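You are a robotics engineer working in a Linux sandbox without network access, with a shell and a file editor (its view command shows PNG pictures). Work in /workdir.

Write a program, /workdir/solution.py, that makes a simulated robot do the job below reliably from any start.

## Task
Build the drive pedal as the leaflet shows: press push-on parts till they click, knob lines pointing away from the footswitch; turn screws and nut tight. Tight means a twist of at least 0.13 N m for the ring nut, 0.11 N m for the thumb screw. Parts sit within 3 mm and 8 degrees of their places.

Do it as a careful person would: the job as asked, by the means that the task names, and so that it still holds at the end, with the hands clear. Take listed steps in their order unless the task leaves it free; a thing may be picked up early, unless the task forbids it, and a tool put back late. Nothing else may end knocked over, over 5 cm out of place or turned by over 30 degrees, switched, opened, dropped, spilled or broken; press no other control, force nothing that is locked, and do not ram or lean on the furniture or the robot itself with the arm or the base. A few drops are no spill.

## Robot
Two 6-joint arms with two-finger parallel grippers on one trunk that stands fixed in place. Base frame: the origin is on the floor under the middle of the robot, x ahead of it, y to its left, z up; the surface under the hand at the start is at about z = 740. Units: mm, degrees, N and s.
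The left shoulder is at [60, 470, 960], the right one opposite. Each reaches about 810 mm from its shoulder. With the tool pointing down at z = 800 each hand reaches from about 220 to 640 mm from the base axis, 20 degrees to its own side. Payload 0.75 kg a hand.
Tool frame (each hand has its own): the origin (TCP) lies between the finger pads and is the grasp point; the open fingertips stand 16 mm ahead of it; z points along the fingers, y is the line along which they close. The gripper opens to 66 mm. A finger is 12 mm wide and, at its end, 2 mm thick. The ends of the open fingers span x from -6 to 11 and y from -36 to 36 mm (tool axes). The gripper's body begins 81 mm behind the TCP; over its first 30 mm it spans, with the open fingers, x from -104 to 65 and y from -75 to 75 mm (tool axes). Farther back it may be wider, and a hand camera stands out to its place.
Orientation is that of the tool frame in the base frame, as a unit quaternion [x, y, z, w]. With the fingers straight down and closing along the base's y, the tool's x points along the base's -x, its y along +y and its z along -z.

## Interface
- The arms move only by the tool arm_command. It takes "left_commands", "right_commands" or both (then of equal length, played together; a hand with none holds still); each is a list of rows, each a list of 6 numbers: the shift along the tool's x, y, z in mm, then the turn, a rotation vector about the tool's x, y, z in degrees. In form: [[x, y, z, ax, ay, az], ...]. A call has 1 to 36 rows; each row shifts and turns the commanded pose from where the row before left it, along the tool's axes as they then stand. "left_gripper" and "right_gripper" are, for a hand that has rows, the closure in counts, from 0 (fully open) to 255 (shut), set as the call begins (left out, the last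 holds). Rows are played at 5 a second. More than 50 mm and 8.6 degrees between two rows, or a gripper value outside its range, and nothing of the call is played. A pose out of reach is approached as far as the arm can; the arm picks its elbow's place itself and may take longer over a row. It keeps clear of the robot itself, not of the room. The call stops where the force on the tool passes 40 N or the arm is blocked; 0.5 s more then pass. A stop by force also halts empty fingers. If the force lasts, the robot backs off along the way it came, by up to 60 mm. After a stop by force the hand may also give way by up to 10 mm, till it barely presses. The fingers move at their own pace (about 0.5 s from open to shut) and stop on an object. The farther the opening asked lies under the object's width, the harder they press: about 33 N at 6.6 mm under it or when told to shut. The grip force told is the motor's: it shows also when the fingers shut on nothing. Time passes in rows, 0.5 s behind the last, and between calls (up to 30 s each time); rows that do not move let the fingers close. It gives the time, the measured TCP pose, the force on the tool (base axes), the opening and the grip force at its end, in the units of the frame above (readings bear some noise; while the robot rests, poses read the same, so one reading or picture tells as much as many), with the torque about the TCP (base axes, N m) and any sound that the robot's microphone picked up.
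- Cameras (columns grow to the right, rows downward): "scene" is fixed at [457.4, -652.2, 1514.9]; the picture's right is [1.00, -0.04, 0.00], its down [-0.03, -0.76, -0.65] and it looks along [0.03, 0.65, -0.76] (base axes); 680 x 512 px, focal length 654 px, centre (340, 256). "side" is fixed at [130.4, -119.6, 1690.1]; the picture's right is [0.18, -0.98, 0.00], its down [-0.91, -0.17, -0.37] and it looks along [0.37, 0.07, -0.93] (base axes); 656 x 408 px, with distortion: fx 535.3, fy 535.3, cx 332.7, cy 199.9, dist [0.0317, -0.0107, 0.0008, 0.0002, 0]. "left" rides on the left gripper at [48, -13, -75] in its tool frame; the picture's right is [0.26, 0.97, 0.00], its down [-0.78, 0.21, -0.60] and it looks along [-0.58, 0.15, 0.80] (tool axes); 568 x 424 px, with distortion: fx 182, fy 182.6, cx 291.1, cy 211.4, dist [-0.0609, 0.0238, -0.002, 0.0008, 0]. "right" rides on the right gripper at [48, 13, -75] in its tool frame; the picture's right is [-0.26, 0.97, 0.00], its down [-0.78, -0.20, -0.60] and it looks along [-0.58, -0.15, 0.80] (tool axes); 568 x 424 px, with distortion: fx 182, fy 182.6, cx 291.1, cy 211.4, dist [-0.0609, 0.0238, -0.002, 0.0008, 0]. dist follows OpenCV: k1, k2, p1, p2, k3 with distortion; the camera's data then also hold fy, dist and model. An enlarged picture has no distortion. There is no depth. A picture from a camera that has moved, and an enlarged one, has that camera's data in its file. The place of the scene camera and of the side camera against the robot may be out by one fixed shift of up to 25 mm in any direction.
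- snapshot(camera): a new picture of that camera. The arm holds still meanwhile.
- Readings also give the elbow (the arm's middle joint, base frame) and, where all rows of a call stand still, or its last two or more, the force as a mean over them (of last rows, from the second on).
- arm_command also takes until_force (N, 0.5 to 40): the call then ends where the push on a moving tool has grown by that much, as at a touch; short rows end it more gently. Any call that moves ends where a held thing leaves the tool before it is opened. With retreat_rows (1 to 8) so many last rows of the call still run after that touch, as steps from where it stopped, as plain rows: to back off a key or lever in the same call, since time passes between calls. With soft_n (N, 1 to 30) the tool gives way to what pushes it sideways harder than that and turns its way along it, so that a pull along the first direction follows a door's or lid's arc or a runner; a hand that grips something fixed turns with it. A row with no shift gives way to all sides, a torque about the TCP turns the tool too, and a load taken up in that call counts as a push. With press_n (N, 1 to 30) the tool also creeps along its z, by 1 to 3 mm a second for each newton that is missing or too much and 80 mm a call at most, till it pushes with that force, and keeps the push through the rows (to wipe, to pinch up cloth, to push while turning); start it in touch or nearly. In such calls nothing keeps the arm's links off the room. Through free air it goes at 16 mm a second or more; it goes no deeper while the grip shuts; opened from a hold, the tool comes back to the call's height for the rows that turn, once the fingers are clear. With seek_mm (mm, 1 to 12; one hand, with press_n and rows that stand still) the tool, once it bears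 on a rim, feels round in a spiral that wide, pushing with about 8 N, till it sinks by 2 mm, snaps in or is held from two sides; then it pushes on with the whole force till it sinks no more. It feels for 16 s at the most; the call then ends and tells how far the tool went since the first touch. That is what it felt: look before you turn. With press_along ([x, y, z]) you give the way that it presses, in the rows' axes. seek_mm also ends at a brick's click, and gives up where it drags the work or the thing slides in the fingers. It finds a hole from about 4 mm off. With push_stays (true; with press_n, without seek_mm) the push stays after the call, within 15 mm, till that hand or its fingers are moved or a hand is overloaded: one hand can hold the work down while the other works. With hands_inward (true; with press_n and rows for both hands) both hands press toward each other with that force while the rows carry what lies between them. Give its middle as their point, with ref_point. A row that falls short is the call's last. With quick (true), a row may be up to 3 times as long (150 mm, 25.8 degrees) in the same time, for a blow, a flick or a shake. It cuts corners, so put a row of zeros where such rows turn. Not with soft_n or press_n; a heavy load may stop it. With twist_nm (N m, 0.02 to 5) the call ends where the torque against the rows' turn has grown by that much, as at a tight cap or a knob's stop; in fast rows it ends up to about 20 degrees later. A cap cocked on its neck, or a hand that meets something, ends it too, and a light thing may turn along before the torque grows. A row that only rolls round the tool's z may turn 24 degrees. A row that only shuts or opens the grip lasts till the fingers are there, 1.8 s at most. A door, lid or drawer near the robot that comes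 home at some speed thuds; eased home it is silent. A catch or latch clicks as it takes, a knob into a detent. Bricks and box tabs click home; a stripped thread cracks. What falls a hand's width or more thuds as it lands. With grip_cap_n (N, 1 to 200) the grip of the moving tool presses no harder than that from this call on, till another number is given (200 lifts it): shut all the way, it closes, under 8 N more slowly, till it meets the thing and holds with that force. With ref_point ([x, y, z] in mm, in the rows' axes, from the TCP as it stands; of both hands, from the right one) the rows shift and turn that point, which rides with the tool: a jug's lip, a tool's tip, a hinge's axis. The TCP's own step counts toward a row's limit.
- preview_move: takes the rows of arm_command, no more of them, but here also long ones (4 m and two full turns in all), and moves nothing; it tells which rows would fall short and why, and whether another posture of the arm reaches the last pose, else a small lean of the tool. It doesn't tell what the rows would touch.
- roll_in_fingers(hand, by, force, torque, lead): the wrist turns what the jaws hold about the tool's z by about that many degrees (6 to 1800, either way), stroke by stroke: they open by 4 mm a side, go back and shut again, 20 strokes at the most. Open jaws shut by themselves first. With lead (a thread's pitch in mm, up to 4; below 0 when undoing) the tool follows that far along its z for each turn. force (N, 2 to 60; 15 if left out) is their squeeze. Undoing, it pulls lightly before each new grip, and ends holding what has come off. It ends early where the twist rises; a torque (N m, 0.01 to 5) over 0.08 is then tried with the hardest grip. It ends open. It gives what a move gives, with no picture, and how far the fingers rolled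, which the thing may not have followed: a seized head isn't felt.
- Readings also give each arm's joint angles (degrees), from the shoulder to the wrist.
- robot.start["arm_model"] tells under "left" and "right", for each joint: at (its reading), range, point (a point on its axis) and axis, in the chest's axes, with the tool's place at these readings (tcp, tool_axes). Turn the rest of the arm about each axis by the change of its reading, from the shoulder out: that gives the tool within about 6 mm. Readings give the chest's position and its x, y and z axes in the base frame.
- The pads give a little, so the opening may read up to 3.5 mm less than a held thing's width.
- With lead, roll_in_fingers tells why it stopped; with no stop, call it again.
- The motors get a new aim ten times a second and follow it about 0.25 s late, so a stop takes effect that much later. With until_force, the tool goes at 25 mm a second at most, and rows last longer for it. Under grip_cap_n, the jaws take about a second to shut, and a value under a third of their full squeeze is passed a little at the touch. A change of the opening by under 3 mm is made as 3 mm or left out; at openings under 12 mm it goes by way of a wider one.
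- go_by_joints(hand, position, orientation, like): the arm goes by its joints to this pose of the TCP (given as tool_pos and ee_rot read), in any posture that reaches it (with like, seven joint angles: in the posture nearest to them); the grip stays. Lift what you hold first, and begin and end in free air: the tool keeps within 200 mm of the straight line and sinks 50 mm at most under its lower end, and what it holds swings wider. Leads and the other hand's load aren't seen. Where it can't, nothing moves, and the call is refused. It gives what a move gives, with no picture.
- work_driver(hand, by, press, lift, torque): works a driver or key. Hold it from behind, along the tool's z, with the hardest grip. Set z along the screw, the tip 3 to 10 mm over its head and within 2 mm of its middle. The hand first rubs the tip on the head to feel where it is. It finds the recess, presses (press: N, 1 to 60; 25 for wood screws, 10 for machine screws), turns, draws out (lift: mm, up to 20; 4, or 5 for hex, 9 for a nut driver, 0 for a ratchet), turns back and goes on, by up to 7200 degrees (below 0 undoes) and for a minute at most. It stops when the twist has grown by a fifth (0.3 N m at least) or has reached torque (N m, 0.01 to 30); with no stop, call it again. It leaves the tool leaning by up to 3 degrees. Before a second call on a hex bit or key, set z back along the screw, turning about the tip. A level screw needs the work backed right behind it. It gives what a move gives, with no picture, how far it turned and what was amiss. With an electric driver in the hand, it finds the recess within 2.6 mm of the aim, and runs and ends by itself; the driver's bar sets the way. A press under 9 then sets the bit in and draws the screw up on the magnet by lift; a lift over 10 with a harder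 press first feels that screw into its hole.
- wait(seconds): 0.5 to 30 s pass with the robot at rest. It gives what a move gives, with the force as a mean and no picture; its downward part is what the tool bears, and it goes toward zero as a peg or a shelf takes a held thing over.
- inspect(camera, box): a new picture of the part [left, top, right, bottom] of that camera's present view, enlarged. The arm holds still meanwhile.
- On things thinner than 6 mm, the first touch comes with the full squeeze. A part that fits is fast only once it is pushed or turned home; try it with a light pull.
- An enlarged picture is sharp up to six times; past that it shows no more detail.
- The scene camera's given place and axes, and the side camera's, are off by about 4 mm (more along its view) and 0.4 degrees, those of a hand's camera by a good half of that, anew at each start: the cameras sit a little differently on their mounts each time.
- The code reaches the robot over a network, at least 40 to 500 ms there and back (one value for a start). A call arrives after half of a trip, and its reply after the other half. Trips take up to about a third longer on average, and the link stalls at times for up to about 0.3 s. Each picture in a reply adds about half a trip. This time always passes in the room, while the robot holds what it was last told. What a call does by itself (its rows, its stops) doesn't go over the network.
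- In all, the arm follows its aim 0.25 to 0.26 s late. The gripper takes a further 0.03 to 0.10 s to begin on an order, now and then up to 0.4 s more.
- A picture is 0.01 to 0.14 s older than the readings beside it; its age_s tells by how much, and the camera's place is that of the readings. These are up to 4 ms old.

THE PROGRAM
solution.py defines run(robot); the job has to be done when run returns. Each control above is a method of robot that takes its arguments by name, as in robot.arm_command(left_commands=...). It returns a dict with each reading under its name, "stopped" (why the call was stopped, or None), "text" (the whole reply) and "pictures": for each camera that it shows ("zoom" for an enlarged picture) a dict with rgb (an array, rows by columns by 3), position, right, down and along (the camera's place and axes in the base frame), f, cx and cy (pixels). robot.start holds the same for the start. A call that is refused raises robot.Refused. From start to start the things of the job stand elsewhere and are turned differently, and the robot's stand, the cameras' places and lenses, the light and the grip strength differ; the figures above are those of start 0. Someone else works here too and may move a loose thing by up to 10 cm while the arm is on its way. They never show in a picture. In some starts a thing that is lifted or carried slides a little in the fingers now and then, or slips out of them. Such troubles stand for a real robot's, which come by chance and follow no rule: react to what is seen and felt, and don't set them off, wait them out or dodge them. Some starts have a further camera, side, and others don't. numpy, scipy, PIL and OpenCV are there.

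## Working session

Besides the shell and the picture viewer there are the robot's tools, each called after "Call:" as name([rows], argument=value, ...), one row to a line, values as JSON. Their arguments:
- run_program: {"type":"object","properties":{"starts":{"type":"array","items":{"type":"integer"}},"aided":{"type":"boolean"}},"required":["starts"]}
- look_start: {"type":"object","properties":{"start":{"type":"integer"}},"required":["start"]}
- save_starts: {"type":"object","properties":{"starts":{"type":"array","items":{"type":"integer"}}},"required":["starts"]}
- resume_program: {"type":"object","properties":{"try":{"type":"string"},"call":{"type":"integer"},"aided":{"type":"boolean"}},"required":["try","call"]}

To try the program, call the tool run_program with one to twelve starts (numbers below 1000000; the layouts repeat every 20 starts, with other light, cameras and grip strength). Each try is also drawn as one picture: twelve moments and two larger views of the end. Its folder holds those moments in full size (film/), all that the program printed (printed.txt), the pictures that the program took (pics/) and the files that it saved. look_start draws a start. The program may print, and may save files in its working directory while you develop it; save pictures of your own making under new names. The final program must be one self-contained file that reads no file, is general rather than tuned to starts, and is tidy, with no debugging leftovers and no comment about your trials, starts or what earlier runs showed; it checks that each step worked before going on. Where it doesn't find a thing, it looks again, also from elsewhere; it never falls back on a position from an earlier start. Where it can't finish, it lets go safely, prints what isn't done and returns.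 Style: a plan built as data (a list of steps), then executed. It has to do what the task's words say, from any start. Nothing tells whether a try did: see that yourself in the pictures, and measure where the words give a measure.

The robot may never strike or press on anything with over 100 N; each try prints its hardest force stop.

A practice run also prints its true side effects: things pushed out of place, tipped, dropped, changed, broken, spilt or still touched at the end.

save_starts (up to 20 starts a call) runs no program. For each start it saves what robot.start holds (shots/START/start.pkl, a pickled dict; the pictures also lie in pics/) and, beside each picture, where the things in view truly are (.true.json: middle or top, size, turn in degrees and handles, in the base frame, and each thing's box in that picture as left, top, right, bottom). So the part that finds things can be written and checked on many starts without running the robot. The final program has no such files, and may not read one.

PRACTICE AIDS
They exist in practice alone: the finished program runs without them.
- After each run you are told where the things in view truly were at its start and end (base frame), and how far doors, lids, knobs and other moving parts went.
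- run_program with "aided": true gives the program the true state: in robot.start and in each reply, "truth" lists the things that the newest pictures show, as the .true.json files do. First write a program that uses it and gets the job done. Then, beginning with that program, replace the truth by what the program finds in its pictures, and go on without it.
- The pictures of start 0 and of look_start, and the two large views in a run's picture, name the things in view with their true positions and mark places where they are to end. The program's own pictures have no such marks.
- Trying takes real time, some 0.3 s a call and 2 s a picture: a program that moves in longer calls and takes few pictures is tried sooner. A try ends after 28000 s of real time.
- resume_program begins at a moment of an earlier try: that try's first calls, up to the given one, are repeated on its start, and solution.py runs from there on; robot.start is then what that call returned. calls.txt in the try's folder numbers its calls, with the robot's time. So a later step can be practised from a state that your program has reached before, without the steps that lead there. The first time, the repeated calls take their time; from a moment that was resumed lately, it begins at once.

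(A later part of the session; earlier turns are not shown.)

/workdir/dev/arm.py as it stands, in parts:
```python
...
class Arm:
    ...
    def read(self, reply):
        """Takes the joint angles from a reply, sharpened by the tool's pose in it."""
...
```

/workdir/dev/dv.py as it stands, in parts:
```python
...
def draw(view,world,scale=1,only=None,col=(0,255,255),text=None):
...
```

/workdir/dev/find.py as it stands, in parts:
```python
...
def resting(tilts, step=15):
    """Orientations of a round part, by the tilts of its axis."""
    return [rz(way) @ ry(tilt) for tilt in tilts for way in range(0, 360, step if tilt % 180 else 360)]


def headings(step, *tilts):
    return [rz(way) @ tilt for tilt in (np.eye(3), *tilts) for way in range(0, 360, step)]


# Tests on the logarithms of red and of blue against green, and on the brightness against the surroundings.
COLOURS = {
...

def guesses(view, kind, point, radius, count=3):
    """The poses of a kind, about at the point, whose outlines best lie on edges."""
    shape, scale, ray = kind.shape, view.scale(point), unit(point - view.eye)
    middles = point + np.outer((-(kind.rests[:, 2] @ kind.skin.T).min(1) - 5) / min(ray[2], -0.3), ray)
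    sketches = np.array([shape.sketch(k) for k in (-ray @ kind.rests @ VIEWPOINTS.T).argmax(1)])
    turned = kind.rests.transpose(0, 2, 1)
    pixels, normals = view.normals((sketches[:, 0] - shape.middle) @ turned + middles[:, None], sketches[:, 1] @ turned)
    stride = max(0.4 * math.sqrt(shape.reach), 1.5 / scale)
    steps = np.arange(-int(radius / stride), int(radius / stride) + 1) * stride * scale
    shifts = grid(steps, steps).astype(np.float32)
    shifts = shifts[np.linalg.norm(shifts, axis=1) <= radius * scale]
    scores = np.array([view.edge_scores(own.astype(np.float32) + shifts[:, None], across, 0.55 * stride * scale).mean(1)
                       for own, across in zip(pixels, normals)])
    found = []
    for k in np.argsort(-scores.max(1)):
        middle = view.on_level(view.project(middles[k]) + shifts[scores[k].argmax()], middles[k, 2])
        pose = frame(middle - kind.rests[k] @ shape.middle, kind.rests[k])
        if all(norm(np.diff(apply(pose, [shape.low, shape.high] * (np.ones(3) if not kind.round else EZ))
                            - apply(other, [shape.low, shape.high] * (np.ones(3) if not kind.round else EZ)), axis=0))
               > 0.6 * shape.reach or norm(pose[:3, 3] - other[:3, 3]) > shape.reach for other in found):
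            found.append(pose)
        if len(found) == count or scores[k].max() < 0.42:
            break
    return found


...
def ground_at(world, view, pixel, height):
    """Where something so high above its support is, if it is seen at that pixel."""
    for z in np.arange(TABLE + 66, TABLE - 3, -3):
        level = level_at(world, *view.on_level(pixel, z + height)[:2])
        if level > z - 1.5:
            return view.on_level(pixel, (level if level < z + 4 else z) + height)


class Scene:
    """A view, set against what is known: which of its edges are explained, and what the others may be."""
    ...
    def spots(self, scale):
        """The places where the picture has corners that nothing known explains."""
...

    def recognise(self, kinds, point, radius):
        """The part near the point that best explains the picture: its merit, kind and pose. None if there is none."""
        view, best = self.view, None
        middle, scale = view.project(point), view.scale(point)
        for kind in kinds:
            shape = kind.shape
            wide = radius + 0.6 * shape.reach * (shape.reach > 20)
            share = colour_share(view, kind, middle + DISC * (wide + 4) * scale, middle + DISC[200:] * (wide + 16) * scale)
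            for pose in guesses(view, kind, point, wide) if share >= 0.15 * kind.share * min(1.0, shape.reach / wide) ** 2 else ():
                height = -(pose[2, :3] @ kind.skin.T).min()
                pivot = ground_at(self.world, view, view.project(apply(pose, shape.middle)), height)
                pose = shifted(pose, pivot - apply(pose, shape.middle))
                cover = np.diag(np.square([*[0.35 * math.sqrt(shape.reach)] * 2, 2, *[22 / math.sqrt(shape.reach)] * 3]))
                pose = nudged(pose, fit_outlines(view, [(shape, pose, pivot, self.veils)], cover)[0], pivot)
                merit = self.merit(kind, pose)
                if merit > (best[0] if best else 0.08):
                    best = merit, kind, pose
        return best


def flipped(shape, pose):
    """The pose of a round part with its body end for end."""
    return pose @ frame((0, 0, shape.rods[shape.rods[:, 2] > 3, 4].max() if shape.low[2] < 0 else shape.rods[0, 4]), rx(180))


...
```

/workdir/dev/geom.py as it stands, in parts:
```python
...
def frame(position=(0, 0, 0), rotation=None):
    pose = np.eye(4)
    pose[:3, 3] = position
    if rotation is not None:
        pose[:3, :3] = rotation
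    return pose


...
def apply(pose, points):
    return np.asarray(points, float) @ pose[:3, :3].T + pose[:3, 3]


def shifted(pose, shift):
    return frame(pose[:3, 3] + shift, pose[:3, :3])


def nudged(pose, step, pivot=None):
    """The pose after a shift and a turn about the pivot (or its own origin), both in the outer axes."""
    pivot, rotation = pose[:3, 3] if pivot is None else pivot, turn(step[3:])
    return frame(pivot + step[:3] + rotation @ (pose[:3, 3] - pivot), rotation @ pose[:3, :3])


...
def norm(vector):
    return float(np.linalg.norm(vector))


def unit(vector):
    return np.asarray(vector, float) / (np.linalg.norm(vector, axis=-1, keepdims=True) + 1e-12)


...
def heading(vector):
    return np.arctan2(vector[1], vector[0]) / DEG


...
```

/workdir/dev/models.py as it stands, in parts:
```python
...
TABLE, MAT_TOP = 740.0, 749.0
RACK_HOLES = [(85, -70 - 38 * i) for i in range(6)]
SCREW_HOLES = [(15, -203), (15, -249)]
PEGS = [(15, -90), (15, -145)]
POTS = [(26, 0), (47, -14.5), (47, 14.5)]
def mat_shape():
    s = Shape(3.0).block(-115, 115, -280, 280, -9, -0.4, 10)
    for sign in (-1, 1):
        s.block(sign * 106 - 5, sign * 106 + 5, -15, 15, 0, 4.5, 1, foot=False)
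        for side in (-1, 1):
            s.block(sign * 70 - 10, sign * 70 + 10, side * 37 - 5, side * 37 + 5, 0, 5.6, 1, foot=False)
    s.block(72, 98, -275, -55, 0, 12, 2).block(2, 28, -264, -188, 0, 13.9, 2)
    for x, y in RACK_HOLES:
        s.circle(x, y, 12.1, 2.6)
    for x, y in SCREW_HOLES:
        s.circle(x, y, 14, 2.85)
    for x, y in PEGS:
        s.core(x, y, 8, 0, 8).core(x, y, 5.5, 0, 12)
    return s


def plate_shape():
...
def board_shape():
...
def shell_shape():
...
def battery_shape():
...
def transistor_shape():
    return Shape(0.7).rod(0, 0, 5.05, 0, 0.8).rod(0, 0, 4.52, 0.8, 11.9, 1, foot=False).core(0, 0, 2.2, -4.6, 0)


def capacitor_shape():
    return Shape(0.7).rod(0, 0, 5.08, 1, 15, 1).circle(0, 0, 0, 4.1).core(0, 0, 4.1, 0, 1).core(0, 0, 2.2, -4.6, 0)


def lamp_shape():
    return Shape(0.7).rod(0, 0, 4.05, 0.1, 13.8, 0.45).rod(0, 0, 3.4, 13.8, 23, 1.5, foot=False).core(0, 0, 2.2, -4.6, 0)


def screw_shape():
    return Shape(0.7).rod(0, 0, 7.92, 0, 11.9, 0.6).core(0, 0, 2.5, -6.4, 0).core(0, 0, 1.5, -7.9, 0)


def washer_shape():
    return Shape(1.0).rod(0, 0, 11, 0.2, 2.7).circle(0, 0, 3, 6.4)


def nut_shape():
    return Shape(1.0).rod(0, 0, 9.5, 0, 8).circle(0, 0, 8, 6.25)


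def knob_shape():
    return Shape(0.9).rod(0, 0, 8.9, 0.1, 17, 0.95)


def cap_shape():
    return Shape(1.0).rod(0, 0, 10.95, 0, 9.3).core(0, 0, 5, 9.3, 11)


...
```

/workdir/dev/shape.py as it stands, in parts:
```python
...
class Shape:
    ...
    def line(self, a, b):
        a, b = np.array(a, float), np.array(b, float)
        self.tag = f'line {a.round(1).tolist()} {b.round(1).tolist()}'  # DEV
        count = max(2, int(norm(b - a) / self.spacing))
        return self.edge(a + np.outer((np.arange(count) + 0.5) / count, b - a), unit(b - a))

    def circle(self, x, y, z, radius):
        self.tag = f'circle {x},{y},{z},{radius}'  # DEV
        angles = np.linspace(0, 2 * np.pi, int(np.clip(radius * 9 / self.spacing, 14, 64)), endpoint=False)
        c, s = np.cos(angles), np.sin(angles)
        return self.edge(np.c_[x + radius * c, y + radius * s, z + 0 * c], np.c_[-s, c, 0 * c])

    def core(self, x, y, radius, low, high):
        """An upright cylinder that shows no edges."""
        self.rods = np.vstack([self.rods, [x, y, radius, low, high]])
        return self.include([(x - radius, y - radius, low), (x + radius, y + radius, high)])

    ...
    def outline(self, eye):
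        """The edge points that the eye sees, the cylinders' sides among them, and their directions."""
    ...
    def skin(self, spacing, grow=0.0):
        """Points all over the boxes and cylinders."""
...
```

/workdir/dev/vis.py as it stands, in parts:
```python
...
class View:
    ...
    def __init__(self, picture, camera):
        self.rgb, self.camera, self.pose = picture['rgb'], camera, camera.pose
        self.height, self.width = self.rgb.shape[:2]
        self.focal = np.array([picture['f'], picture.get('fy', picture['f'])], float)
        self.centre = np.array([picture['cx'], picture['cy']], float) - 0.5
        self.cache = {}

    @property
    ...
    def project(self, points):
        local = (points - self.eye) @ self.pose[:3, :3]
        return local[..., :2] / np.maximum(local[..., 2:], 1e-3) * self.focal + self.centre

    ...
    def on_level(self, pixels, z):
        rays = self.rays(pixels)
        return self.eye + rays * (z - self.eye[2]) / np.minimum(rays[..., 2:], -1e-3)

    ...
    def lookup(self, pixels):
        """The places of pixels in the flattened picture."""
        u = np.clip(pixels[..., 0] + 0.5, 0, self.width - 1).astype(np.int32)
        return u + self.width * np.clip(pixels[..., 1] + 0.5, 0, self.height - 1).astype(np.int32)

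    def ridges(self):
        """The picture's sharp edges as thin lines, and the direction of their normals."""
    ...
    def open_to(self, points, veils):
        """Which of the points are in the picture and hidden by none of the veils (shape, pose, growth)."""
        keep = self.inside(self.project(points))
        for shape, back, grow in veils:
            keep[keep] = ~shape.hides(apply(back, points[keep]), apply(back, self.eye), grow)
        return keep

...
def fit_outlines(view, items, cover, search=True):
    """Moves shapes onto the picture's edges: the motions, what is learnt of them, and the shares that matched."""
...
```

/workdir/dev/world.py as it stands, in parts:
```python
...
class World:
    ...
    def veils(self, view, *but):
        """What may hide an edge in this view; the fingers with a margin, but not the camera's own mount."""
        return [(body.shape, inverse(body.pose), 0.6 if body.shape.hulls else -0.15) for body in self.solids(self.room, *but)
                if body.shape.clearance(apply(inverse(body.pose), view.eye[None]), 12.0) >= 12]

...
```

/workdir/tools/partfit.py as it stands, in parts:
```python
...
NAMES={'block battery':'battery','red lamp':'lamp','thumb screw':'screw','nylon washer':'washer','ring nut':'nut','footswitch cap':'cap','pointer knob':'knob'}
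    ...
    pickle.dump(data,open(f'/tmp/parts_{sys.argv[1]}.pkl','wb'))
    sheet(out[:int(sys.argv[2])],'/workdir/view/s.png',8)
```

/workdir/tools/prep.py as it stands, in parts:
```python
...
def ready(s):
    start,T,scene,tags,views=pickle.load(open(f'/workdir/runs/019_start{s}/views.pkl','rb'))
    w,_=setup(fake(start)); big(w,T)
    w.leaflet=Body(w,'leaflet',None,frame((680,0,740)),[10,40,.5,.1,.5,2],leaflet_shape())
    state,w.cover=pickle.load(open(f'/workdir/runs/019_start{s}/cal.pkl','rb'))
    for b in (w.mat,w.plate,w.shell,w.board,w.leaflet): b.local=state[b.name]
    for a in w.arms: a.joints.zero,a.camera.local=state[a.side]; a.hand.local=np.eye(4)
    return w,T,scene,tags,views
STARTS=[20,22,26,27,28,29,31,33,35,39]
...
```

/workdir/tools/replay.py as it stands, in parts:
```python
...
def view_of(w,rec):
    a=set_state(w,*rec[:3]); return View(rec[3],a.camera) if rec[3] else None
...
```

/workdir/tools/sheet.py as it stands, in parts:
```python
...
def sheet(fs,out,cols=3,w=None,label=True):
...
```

```bash
cd /workdir && python3 - <<'EOF'
s=open('dev/find.py').read()
a=s.index("# Tests on the log"); b=s.index('def guesses')
s=s[:a]+'''# Tests on the logarithms of red and of blue against green, and on the brightness against the whole picture.
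COLOURS = {
    'blue': lambda red, blue, light: (blue > 0.28) & (red < -0.2),
    'red': lambda red, blue, light: red > 0.75,
    'orange': lambda red, blue, light: (red > 0.25) & (red < 1.2),
    'yellow': lambda red, blue, light: blue < -0.9,
    'brass': lambda red, blue, light: (blue < -0.45) & (blue > -1.1) & (red < 0.4),
    'black': lambda red, blue, light: (light < 0.55) & (abs(blue) < 0.4) & (abs(red) < 0.45),
    'grey': lambda red, blue, light: (light > 0.5) & (abs(blue) < 0.3) & (abs(red) < 0.25),
    'white': lambda red, blue, light: (light > 1.0) & (abs(blue) < 0.3) & (abs(red) < 0.25),
    'any': lambda red, blue, light: light > 0}


class Kind:
    """A sort of part: its shape, its colour, its ways to lie, its seats on the mat and what marks its foot."""

    def __init__(self, name, shape, colour, share, rests, count=1, seats=(), wires=False, hole=0.0):
        self.name, self.shape, self.colour, self.share = name, shape, COLOURS[colour], share
        self.rests, self.count, self.seats, self.wires, self.hole = np.array(rests), count, seats, wires, hole
        self.round, self.skin = not len(shape.blocks), shape.skin(shape.reach / 5) - shape.middle
        self.weight = 0.7 if colour in ('grey', 'any') else 1.0


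SLIM, STOUT = resting((90, 65, 115)), resting((0, 90)) + resting((35, 62), 30)
KINDS = {kind.name: kind for kind in (
    Kind('plate', plate_shape(), 'any', 0, [rz(way) for way in range(-24, 25, 4)]),
    Kind('shell', shell_shape(), 'orange', 0.5, headings(5)),
    Kind('board', board_shape(), 'any', 0, headings(8, rx(14), rx(-14), ry(8), ry(-8))),
    Kind('battery', battery_shape(), 'blue', 0.25, headings(10, rx(13), rx(-13), ry(16), ry(-16), ry(90), ry(-90))),
    Kind('transistor', transistor_shape(), 'grey', 0.55, SLIM, 3, RACK_HOLES, wires=True),
    Kind('lamp', lamp_shape(), 'red', 0.45, SLIM, 1, RACK_HOLES, wires=True),
    Kind('yellow capacitor', capacitor_shape(), 'yellow', 0.15, SLIM, 1, RACK_HOLES, wires=True),
    Kind('blue capacitor', capacitor_shape(), 'blue', 0.15, SLIM, 1, RACK_HOLES, wires=True),
    Kind('screw', screw_shape(), 'brass', 0.45, SLIM + resting((180,)), 2, SCREW_HOLES, wires=True),
    Kind('washer', washer_shape(), 'white', 0.45, resting((0,)) + resting((25, 50), 30), 1, PEGS),
    Kind('nut', nut_shape(), 'grey', 0.35, STOUT, 1, PEGS),
    Kind('cap', cap_shape(), 'black', 0.45, STOUT, hole=4.3),
    Kind('knob', knob_shape(), 'white', 0.5, STOUT, 3, hole=3.4))}
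SMALL = [kind for kind in KINDS.values() if kind.shape.reach < 40]
DISC = np.array([(r * math.cos(2.4 * k), r * math.sin(2.4 * k)) for k, r in enumerate(np.sqrt((np.arange(300) + 0.5) / 300))])


def colour_share(view, kind, pixels):
    """The share of the pixels that have the kind's colour."""
    rgb = view.rgb.reshape(-1, 3)[view.lookup(pixels)] + 4.0
    return kind.colour(np.log(rgb[:, 0] / rgb[:, 1]), np.log(rgb[:, 2] / rgb[:, 1]), rgb.mean(1) / view.brightness).mean()


def has_colour(view, kind, points):
    """Whether the inside of this outline has the kind's colour."""
    corners = cv2.convexHull(view.project(points).astype(np.float32))[:, 0]
    middle = (corners.min(0) + corners.max(0)) / 2
    inside = middle + (corners - middle)[:, None] * np.sqrt(np.linspace(0.03, 0.88, 10))[:, None]
    return colour_share(view, kind, inside.reshape(-1, 2)) >= kind.share


'''+s[b:]
a=s.index("    def recognise("); b=s.index('def flipped')
s=s[:a]+'''    def hypotheses(self, kind, point, radius):
        """Likely poses of a kind near the point, each with its weight: in the seats on the mat, and loose."""
        view, shape = self.view, kind.shape
        middle, scale = view.project(point), view.scale(point)
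        if colour_share(view, kind, middle + DISC * (radius + 4) * scale) < 0.2 * kind.share * min(1.0, shape.reach / radius) ** 2:
            return
        for seat in kind.seats:
            pose = self.world.mat.pose @ frame(seat)
            if norm(view.project(apply(pose, shape.middle)) - middle) < (radius + 6) * scale:
                yield pose, 1.3
        for pose in guesses(view, kind, point, radius):
            height = -(pose[2, :3] @ kind.skin.T).min()
            place = ground_at(self.world, view, view.project(apply(pose, shape.middle)), height)
            weight = (0.6 if place[2] - height > MAT_TOP + 3 else 1.0) * (0.6 if kind.seats is PEGS else 1.0)
            yield shifted(pose, place - apply(pose, shape.middle)), weight

    def recognise(self, kinds, point, radius):
        """The part near the point that best explains the picture: its merit, kind and pose. None if there is none."""
        best = None
        for kind in kinds:
            shape, size = kind.shape, math.sqrt(kind.shape.reach)
            cover = np.diag(np.square([0.35 * size, 0.35 * size, 2, 22 / size, 22 / size, 22 / size]))
            for pose, weight in self.hypotheses(kind, point, radius + 0.6 * shape.reach * (shape.reach > 20)):
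                pivot = apply(pose, shape.middle)
                pose = nudged(pose, fit_outlines(self.view, [(shape, pose, pivot, self.veils)], cover)[0], pivot)
                merit = self.merit(kind, pose) * weight * kind.weight
                if merit > (best[0] if best else 0.08):
                    best = merit, kind, pose
        return best


'''+s[b:]
open('dev/find.py','w').write(s)
s=open('dev/models.py').read()
s=s.replace("RACK_HOLES = [(85, -70 - 38 * i) for i in range(6)]","RACK_HOLES = [(85, -70 - 38 * i, 12.1) for i in range(6)]").replace("[(15, -203), (15, -249)]","[(15, -203, 14), (15, -249, 14)]").replace("[(15, -90), (15, -145)]","[(15, -90, 8), (15, -145, 8)]")
s=s.replace("""    for x, y in RACK_HOLES:
        s.circle(x, y, 12.1, 2.6)
    for x, y in SCREW_HOLES:
        s.circle(x, y, 14, 2.85)
    for x, y in PEGS:
        s.core(x, y, 8, 0, 8).core(x, y, 5.5, 0, 12)""","""    for hole in RACK_HOLES:
        s.circle(*hole, 2.6)
    for hole in SCREW_HOLES:
        s.circle(*hole, 2.85)
    for x, y, z in PEGS:
        s.core(x, y, 8, 0, z).core(x, y, 5.5, 0, z + 4)""")
open('dev/models.py','w').write(s)
s=open('dev/vis.py').read()
s=s.replace("        self.cache = {}\n","        self.brightness, self.cache = float(np.median(self.rgb[::4, ::4].mean(2))) + 4, {}\n")
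open('dev/vis.py','w').write(s)
EOF
cat > tools/surv.py <<'EOF'
import sys; sys.path.insert(0,'/workdir/tools')
from partfit import *
def run(s):
    w,T,scene,tags,views=ready(s); out=[]; seen=[]; t0=time.time(); n=0
    for t,rec in zip(tags,views):
        if t!='survey': continue
        v=view_of(w,rec); w.fit(v,[w.mat,w.plate,w.shell,w.board]); c=v.on_level(v.centre*0+(v.width/2,v.height/2),745)
        sc=Scene(w,v); sp=sc.spots(v.scale(c)); n+=len(sp); here=[]
        for p in sp:
            if any(norm((p-m)[:2])<k.shape.reach*.7+3 for _,k,m in here): continue
            r=sc.recognise(SMALL,p,11)
            if r: here.append((r[0],r[1],apply(r[2],r[1].shape.middle)))
        seen+=here
    found=[]
    while seen:
        votes=[sum(m for m,k2,p2 in seen if k2 is k and norm((p-p2)[:2])<7)*.5+.5*m0 for m0,k,p in seen]; i=int(np.argmax(votes)); _,k,p=seen[i]
        found.append((votes[i],k.name,p)); seen=[x for x in seen if norm((x[2]-p)[:2])>k.shape.reach*.55+3]
    msg=[]
    for t in T+[dict(name='screw',centre=None)]:
        nm=NAMES.get(t['name'],t['name'])
        if nm not in KINDS or nm in('shell',): continue
        m=[i for i,b in enumerate(found) if b[1]==nm and (t['centre'] is None or norm((b[2]-t['centre'])[:2])<16)]
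        if not m: msg.append(f"MISS {nm} {t['centre']}")
        else: msg.append(f'{nm[:2]}{found.pop(m[0])[0]:.2f}')
    print(s,f'{time.time()-t0:.0f}s',' '.join(msg),f'| EXTRA {len(found)}',[(b[1][:6],*b[2].round().astype(int).tolist(),round(float(b[0]),2)) for b in found if b[0]>.17])
for s in map(int,sys.argv[1:]): run(s)
EOF
export OMP_NUM_THREADS=1 OPENBLAS_NUM_THREADS=1; (python3 tools/surv.py 20 26 28 33 39 & python3 tools/surv.py 22 27 31 35 29; wait)
```

```text
20 33s ba1.12 wa1.21 tr0.36 tr0.20 tr0.28 bl0.53 ye0.90 la1.05 nu0.98 ca0.78 kn1.12 kn0.81 kn0.92 sc0.71 sc0.98 | EXTRA 5 [('yellow', 518, -481, 748, 0.26)]
26 40s ba0.90 wa2.08 tr0.30 tr0.08 tr0.34 bl0.98 ye0.85 la0.82 nu0.76 ca0.81 kn1.11 kn1.05 kn0.72 sc1.03 sc0.41 | EXTRA 12 [('nut', 676, -177, 752, 0.3), ('screw', 507, -475, 747, 0.21), ('yellow', 626, -466, 749, 0.19), ('nut', 704, 235, 752, 0.19), ('knob', 540, 88, 787, 0.19)]
28 29s ba1.67 wa1.18 MISS transistor [534.0, -136.0, 753.0] tr0.17 tr0.38 bl0.49 ye0.93 la0.86 nu0.94 ca0.76 kn0.79 kn0.92 kn0.52 sc0.63 sc0.93 | EXTRA 4 [('knob', 401, -93, 754, 0.19)]
33 37s ba1.56 wa1.19 tr0.08 tr0.11 tr0.11 bl0.40 ye1.01 MISS lamp [615.0, -320.0, 770.0] nu0.91 ca0.93 kn0.68 kn0.83 kn0.76 sc0.80 sc0.95 | EXTRA 8 [('screw', 385, 148, 748, 0.35), ('screw', 517, -486, 749, 0.29), ('yellow', 699, -472, 745, 0.2)]
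39 36s ba2.02 wa1.21 tr0.51 tr0.19 tr0.11 bl0.34 ye1.23 la0.46 nu0.99 ca1.03 kn0.83 kn0.51 kn0.76 sc0.46 sc1.06 | EXTRA 5 []
22 33s ba1.15 wa1.70 tr0.38 tr0.36 tr0.17 bl0.42 ye0.89 la0.46 nu0.78 ca1.18 kn0.97 kn0.55 kn0.52 sc0.52 sc0.40 | EXTRA 3 []
27 30s ba0.72 wa1.20 tr0.40 MISS transistor [587.0, -260.0, 753.0] tr0.24 bl0.80 ye0.88 la0.48 nu0.95 ca0.56 kn0.70 kn0.36 kn0.66 sc0.59 sc0.91 | EXTRA 6 [('screw', 448, 197, 760, 0.29), ('yellow', 519, -484, 749, 0.23)]
31 35s ba1.97 wa1.20 tr0.37 tr0.17 tr0.28 bl0.81 ye0.97 la0.96 nu1.00 ca0.71 kn1.04 kn0.81 kn0.57 sc0.71 sc0.39 | EXTRA 7 [('cap', 583, -15, 758, 0.24), ('screw', 423, 175, 762, 0.19)]
35 38s ba0.81 wa1.54 tr0.22 MISS transistor [567.0, -323.0, 753.0] tr0.10 bl0.35 ye0.83 la0.56 nu0.67 ca0.89 kn0.91 kn0.72 kn0.68 sc0.58 sc0.30 | EXTRA 10 [('knob', 753, -180, 752, 0.29), ('knob', 753, -196, 752, 0.26), ('transi', 756, -231, 750, 0.25), ('transi', 760, -214, 746, 0.23), ('screw', 581, -369, 756, 0.21), ('screw', 500, 144, 767, 0.18), ('nut', 560, -325, 757, 0.18)]
29 41s ba1.52 wa1.17 tr0.22 tr0.17 MISS transistor [580.0, -275.0, 753.0] bl0.40 ye0.76 la0.85 nu0.92 ca0.59 kn0.82 kn0.47 kn0.65 sc0.48 sc0.96 | EXTRA 16 [('transi', 500, 152, 754, 0.21), ('screw', 702, -517, 751, 0.2), ('knob', 466, 160, 759, 0.17)]
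```

```bash
cd /workdir && cat > tools/miss.py <<'EOF'
import sys; sys.path.insert(0,'/workdir/tools')
from partfit import *
out=[]
for s,P in ((28,(534,-136,753)),(35,(567,-323,753)),(33,(615,-320,770)),(29,(580,-275,753)),(26,(586,-78,754)),(35,(720,-200,750))):
    w,T,scene,tags,views=ready(s); P=np.array(P,float); k=0
    for t,rec in zip(tags,views):
        if t!='survey': continue
        v=view_of(w,rec); u=v.project(P)
        if not v.inside(u,10) or not v.open_to(P[None]+5*EZ,w.veils(v))[0]: continue
        w.fit(v,[w.mat,w.plate,w.shell,w.board]); sc=Scene(w,v); im=v.rgb[...,::-1].copy(); im[sc.known>0]=im[sc.known>0]*.7; im[v.ridges()[0]&(sc.known==0)]=(0,255,0)
        for p in sc.spots(v.scale(P)): cv2.circle(im,tuple(v.project(p).astype(int).tolist()),5,(0,0,255),2)
        im=cv2.getRectSubPix(im,(200,200),tuple(map(float,v.project(P)))); cv2.putText(im,str(s),(3,12),0,.4,(0,255,255),1); out.append(im)
sheet(out,'/workdir/view/s.png',6,260)
EOF
python3 tools/miss.py
```

```text
(no output)
```

View /workdir/view/s.png

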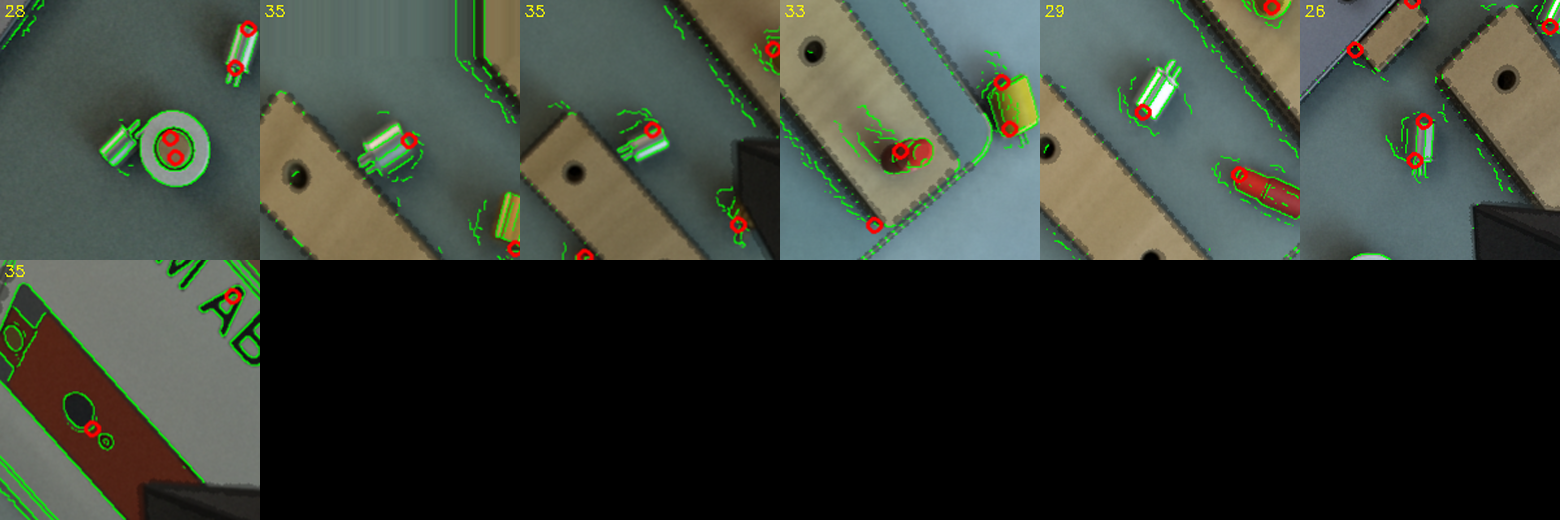

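```bash
cd /workdir && cat > tools/miss.py <<'EOF'
import sys; sys.path.insert(0,'/workdir/tools')
from partfit import *
out=[]
for s in STARTS:
    w=ready(s)[0]; print(s,w.leaflet.pose[:3,3],round(heading(w.leaflet.pose[:3,0]),1),end='; ')
for s,P,kn in ((35,(567,-323,753),'transistor'),(33,(615,-320,770),'lamp'),(29,(580,-275,753),'transistor'),(26,(586,-78,754),'transistor')):
    w,T,scene,tags,views=ready(s); P=np.array(P,float); kind=KINDS[kn]
    for t,rec in zip(tags,views):
        if t!='survey': continue
        v=view_of(w,rec); u=v.project(P)
        if not v.inside(u,30) or not v.open_to(P[None]+5*EZ,w.veils(v))[0]: continue
        w.fit(v,[w.mat,w.plate,w.shell,w.board]); sc=Scene(w,v)
        p=min(sc.spots(v.scale(P)),key=lambda p:norm(p-P)); shape=kind.shape; size=math.sqrt(shape.reach)
        cover = np.diag(np.square([0.35 * size, 0.35 * size, 2, 22 / size, 22 / size, 22 / size]))
        for pose,wt in sc.hypotheses(kind,p,11):
            pivot=apply(pose,shape.middle); p2=nudged(pose, fit_outlines(v, [(shape, pose, pivot, sc.veils)], cover)[0], pivot)
            im=cv2.resize(v.rgb[...,::-1],None,fx=3,fy=3,interpolation=cv2.INTER_CUBIC)
            for pp,c in ((pose,(0,0,255)),(p2,(0,255,255))):
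                for u in (v.project(v.outline(shape,pp)[0])+.5)*3-.5: cv2.circle(im,tuple(np.round(u).astype(int).tolist()),1,c,-1)
            im=cv2.getRectSubPix(im,(240,240),tuple(map(float,3*v.project(pivot)))); cv2.putText(im,f'{s} {sc.merit(kind,p2):.2f} {has_colour(v,kind,v.outline(shape,p2)[0])}',(3,12),0,.4,(0,255,255),1); out.append(im)
sheet(out,'/workdir/view/s.png',6)
EOF
python3 tools/miss.py
```

```text
20 [676.28  18.34 741.09] -2.4; 22 [671.48  -6.9  740.63] 0.5; 26 [687.11  39.45 741.47] -4.8; 27 [686.21  63.73 741.11] -0.7; 28 [692.89  26.27 741.18] -4.4; 29 [680.59   1.87 741.3 ] 1.0; 31 [694.95  36.02 741.2 ] -2.5; 33 [679.21  -5.14 740.37] -0.9; 35 [671.48  46.35 740.6 ] -0.0; 39 [679.6  -10.58 741.21] -0.3; 
```

View /workdir/view/s.png

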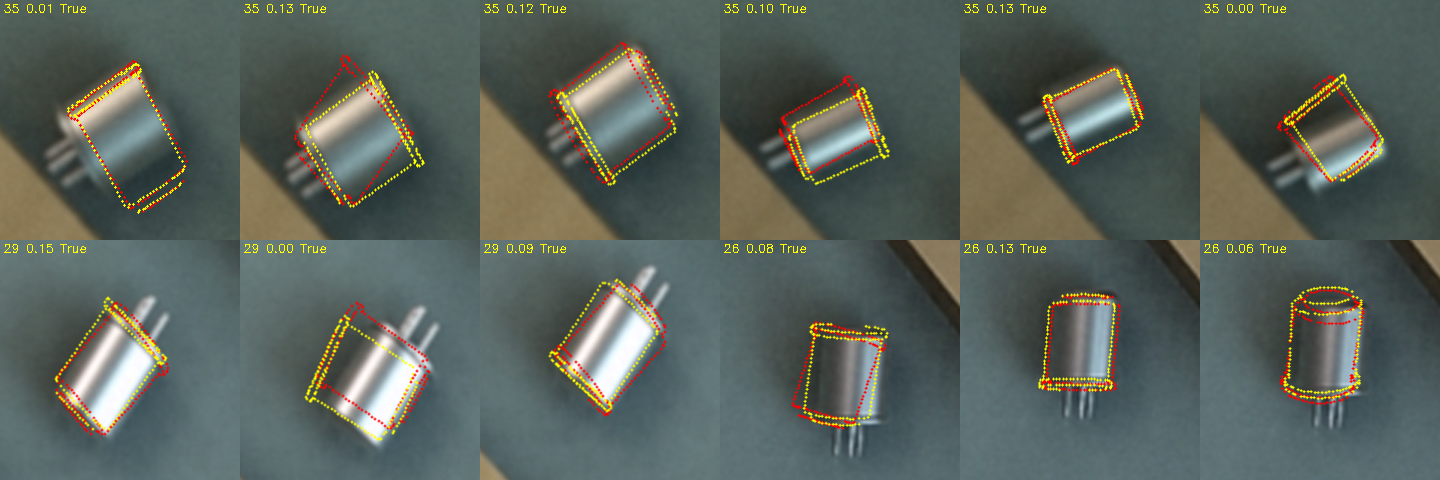

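```bash
cd /workdir && cat > tools/leaf.py <<'EOF'
import sys; sys.path.insert(0,'/workdir/tools')
from partfit import *
out=[]
for s in (35,26,31,20):
    w,T,scene,tags,views=ready(s)
    v=view_of(w,views[tags.index('leaf')]); out.append(draw(v,w,1,[w.leaflet]))
    if s in (35,26): out.append(scene['rgb'][...,::-1])
sheet(out,'/workdir/view/s.png',3,560)
EOF
python3 tools/leaf.py
```

```text
(no output)
```

View /workdir/view/s.png

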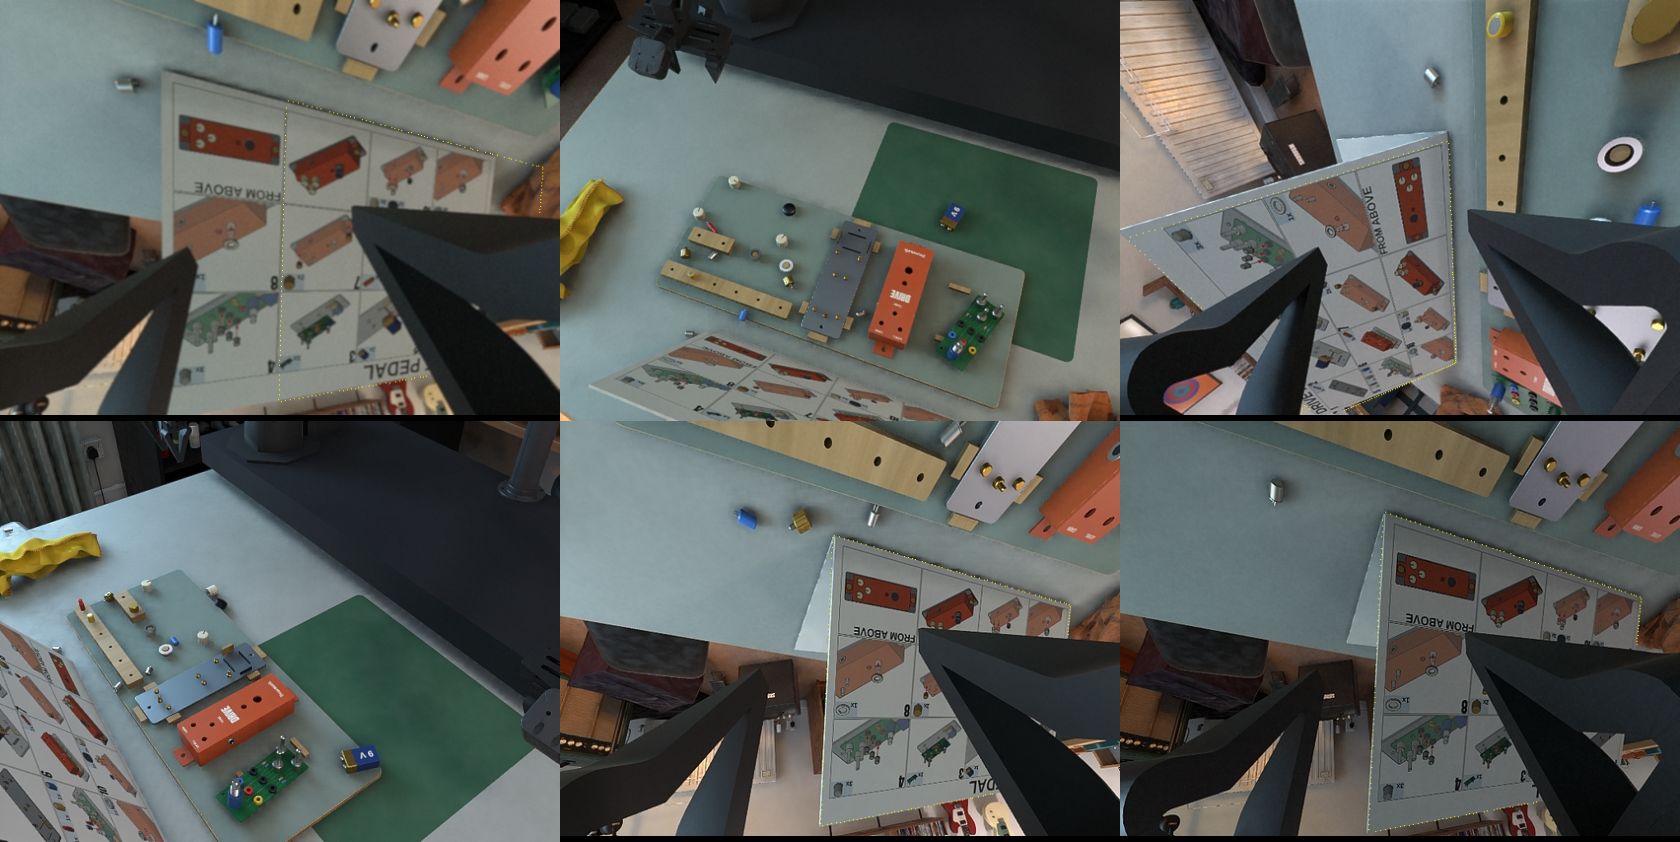

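```bash
cd /workdir && cat > tools/leaf.py <<'EOF'
import sys; sys.path.insert(0,'/workdir/tools')
from partfit import *
w,T,scene,tags,views=ready(31)
v=view_of(w,views[tags.index('leaf')]); up=unit((149,0,258))
yy,ss=np.meshgrid(np.arange(230,-230,-.5),np.arange(310,-10,-.5))
im=cv2.remap(v.rgb[...,::-1],*[a.astype(np.float32) for a in np.moveaxis(v.project(apply(w.leaflet.pose,yy[...,None]*EY+ss[...,None]*up)),-1,0)],1)
for y in range(-200,201,50): cv2.putText(im,f'|{y}',((230-y)*2-2,630),0,.4,(0,255,255),1)
for z in range(0,301,50): cv2.putText(im,f'_{z}',(890,(310-z)*2-2),0,.4,(0,255,255),1)
g=im.mean(2); 
def dips(p,f): 
    p=cv2.GaussianBlur(p[None],(0,0),6)[0]-p; return [f(i) for i in range(3,len(p)-3) if p[i]==p[i-3:i+4].max() and p[i]>5]
print(dips(np.median(g[460:600],0),lambda i:230-i/2)); print(dips(np.median(g[:,690:860],1),lambda i:310-i/2))
out=[im]
for s in (35,22,33):
  w,T,scene,tags,views=ready(s)
  for t,rec in zip(tags,views):
    if t not in('survey','cal'): continue
    v=view_of(w,rec)
    if not v.inside(v.project(apply(w.mat.pose,[(-50,186,8),(50,186,8)])),20).all() or len(out)>2 or v.eye[2]>990: continue
    w.fit(v,[w.mat,w.plate,w.shell]); xx,yy=np.meshgrid(np.arange(-80,80,.25),np.arange(266,106,-.25))
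    im=cv2.remap(v.rgb[...,::-1],*[a.astype(np.float32) for a in np.moveaxis(v.project(apply(w.mat.pose,np.dstack([xx,yy,8+0*xx]))),-1,0)],1)
    for x in range(-80,80,10): cv2.line(im,((x+80)*4,0),((x+80)*4,640 if x==0 else 12),(0,255,255),1)
    for y in range(-80,80,10): cv2.line(im,(0,(y+80)*4),(640 if y==0 else 12,(y+80)*4),(0,255,255),1)
    out.append(im); break
sheet([np.hstack(out)],'/workdir/view/s.png',1,1700)
EOF
python3 tools/leaf.py
```

```text
[215.5, 205.0, 188.5, 104.5, 81.5, 29.0, 2.5, -11.0, -61.5, -71.0, -99.0, -200.5, -208.5, -225.0]
[300.0, 269.5, 226.0, 211.0, 193.5, 190.0, 185.5, 143.5, 100.0, 94.0, 90.5, 88.0, 60.5, 33.0, 8.0, -0.5]
```

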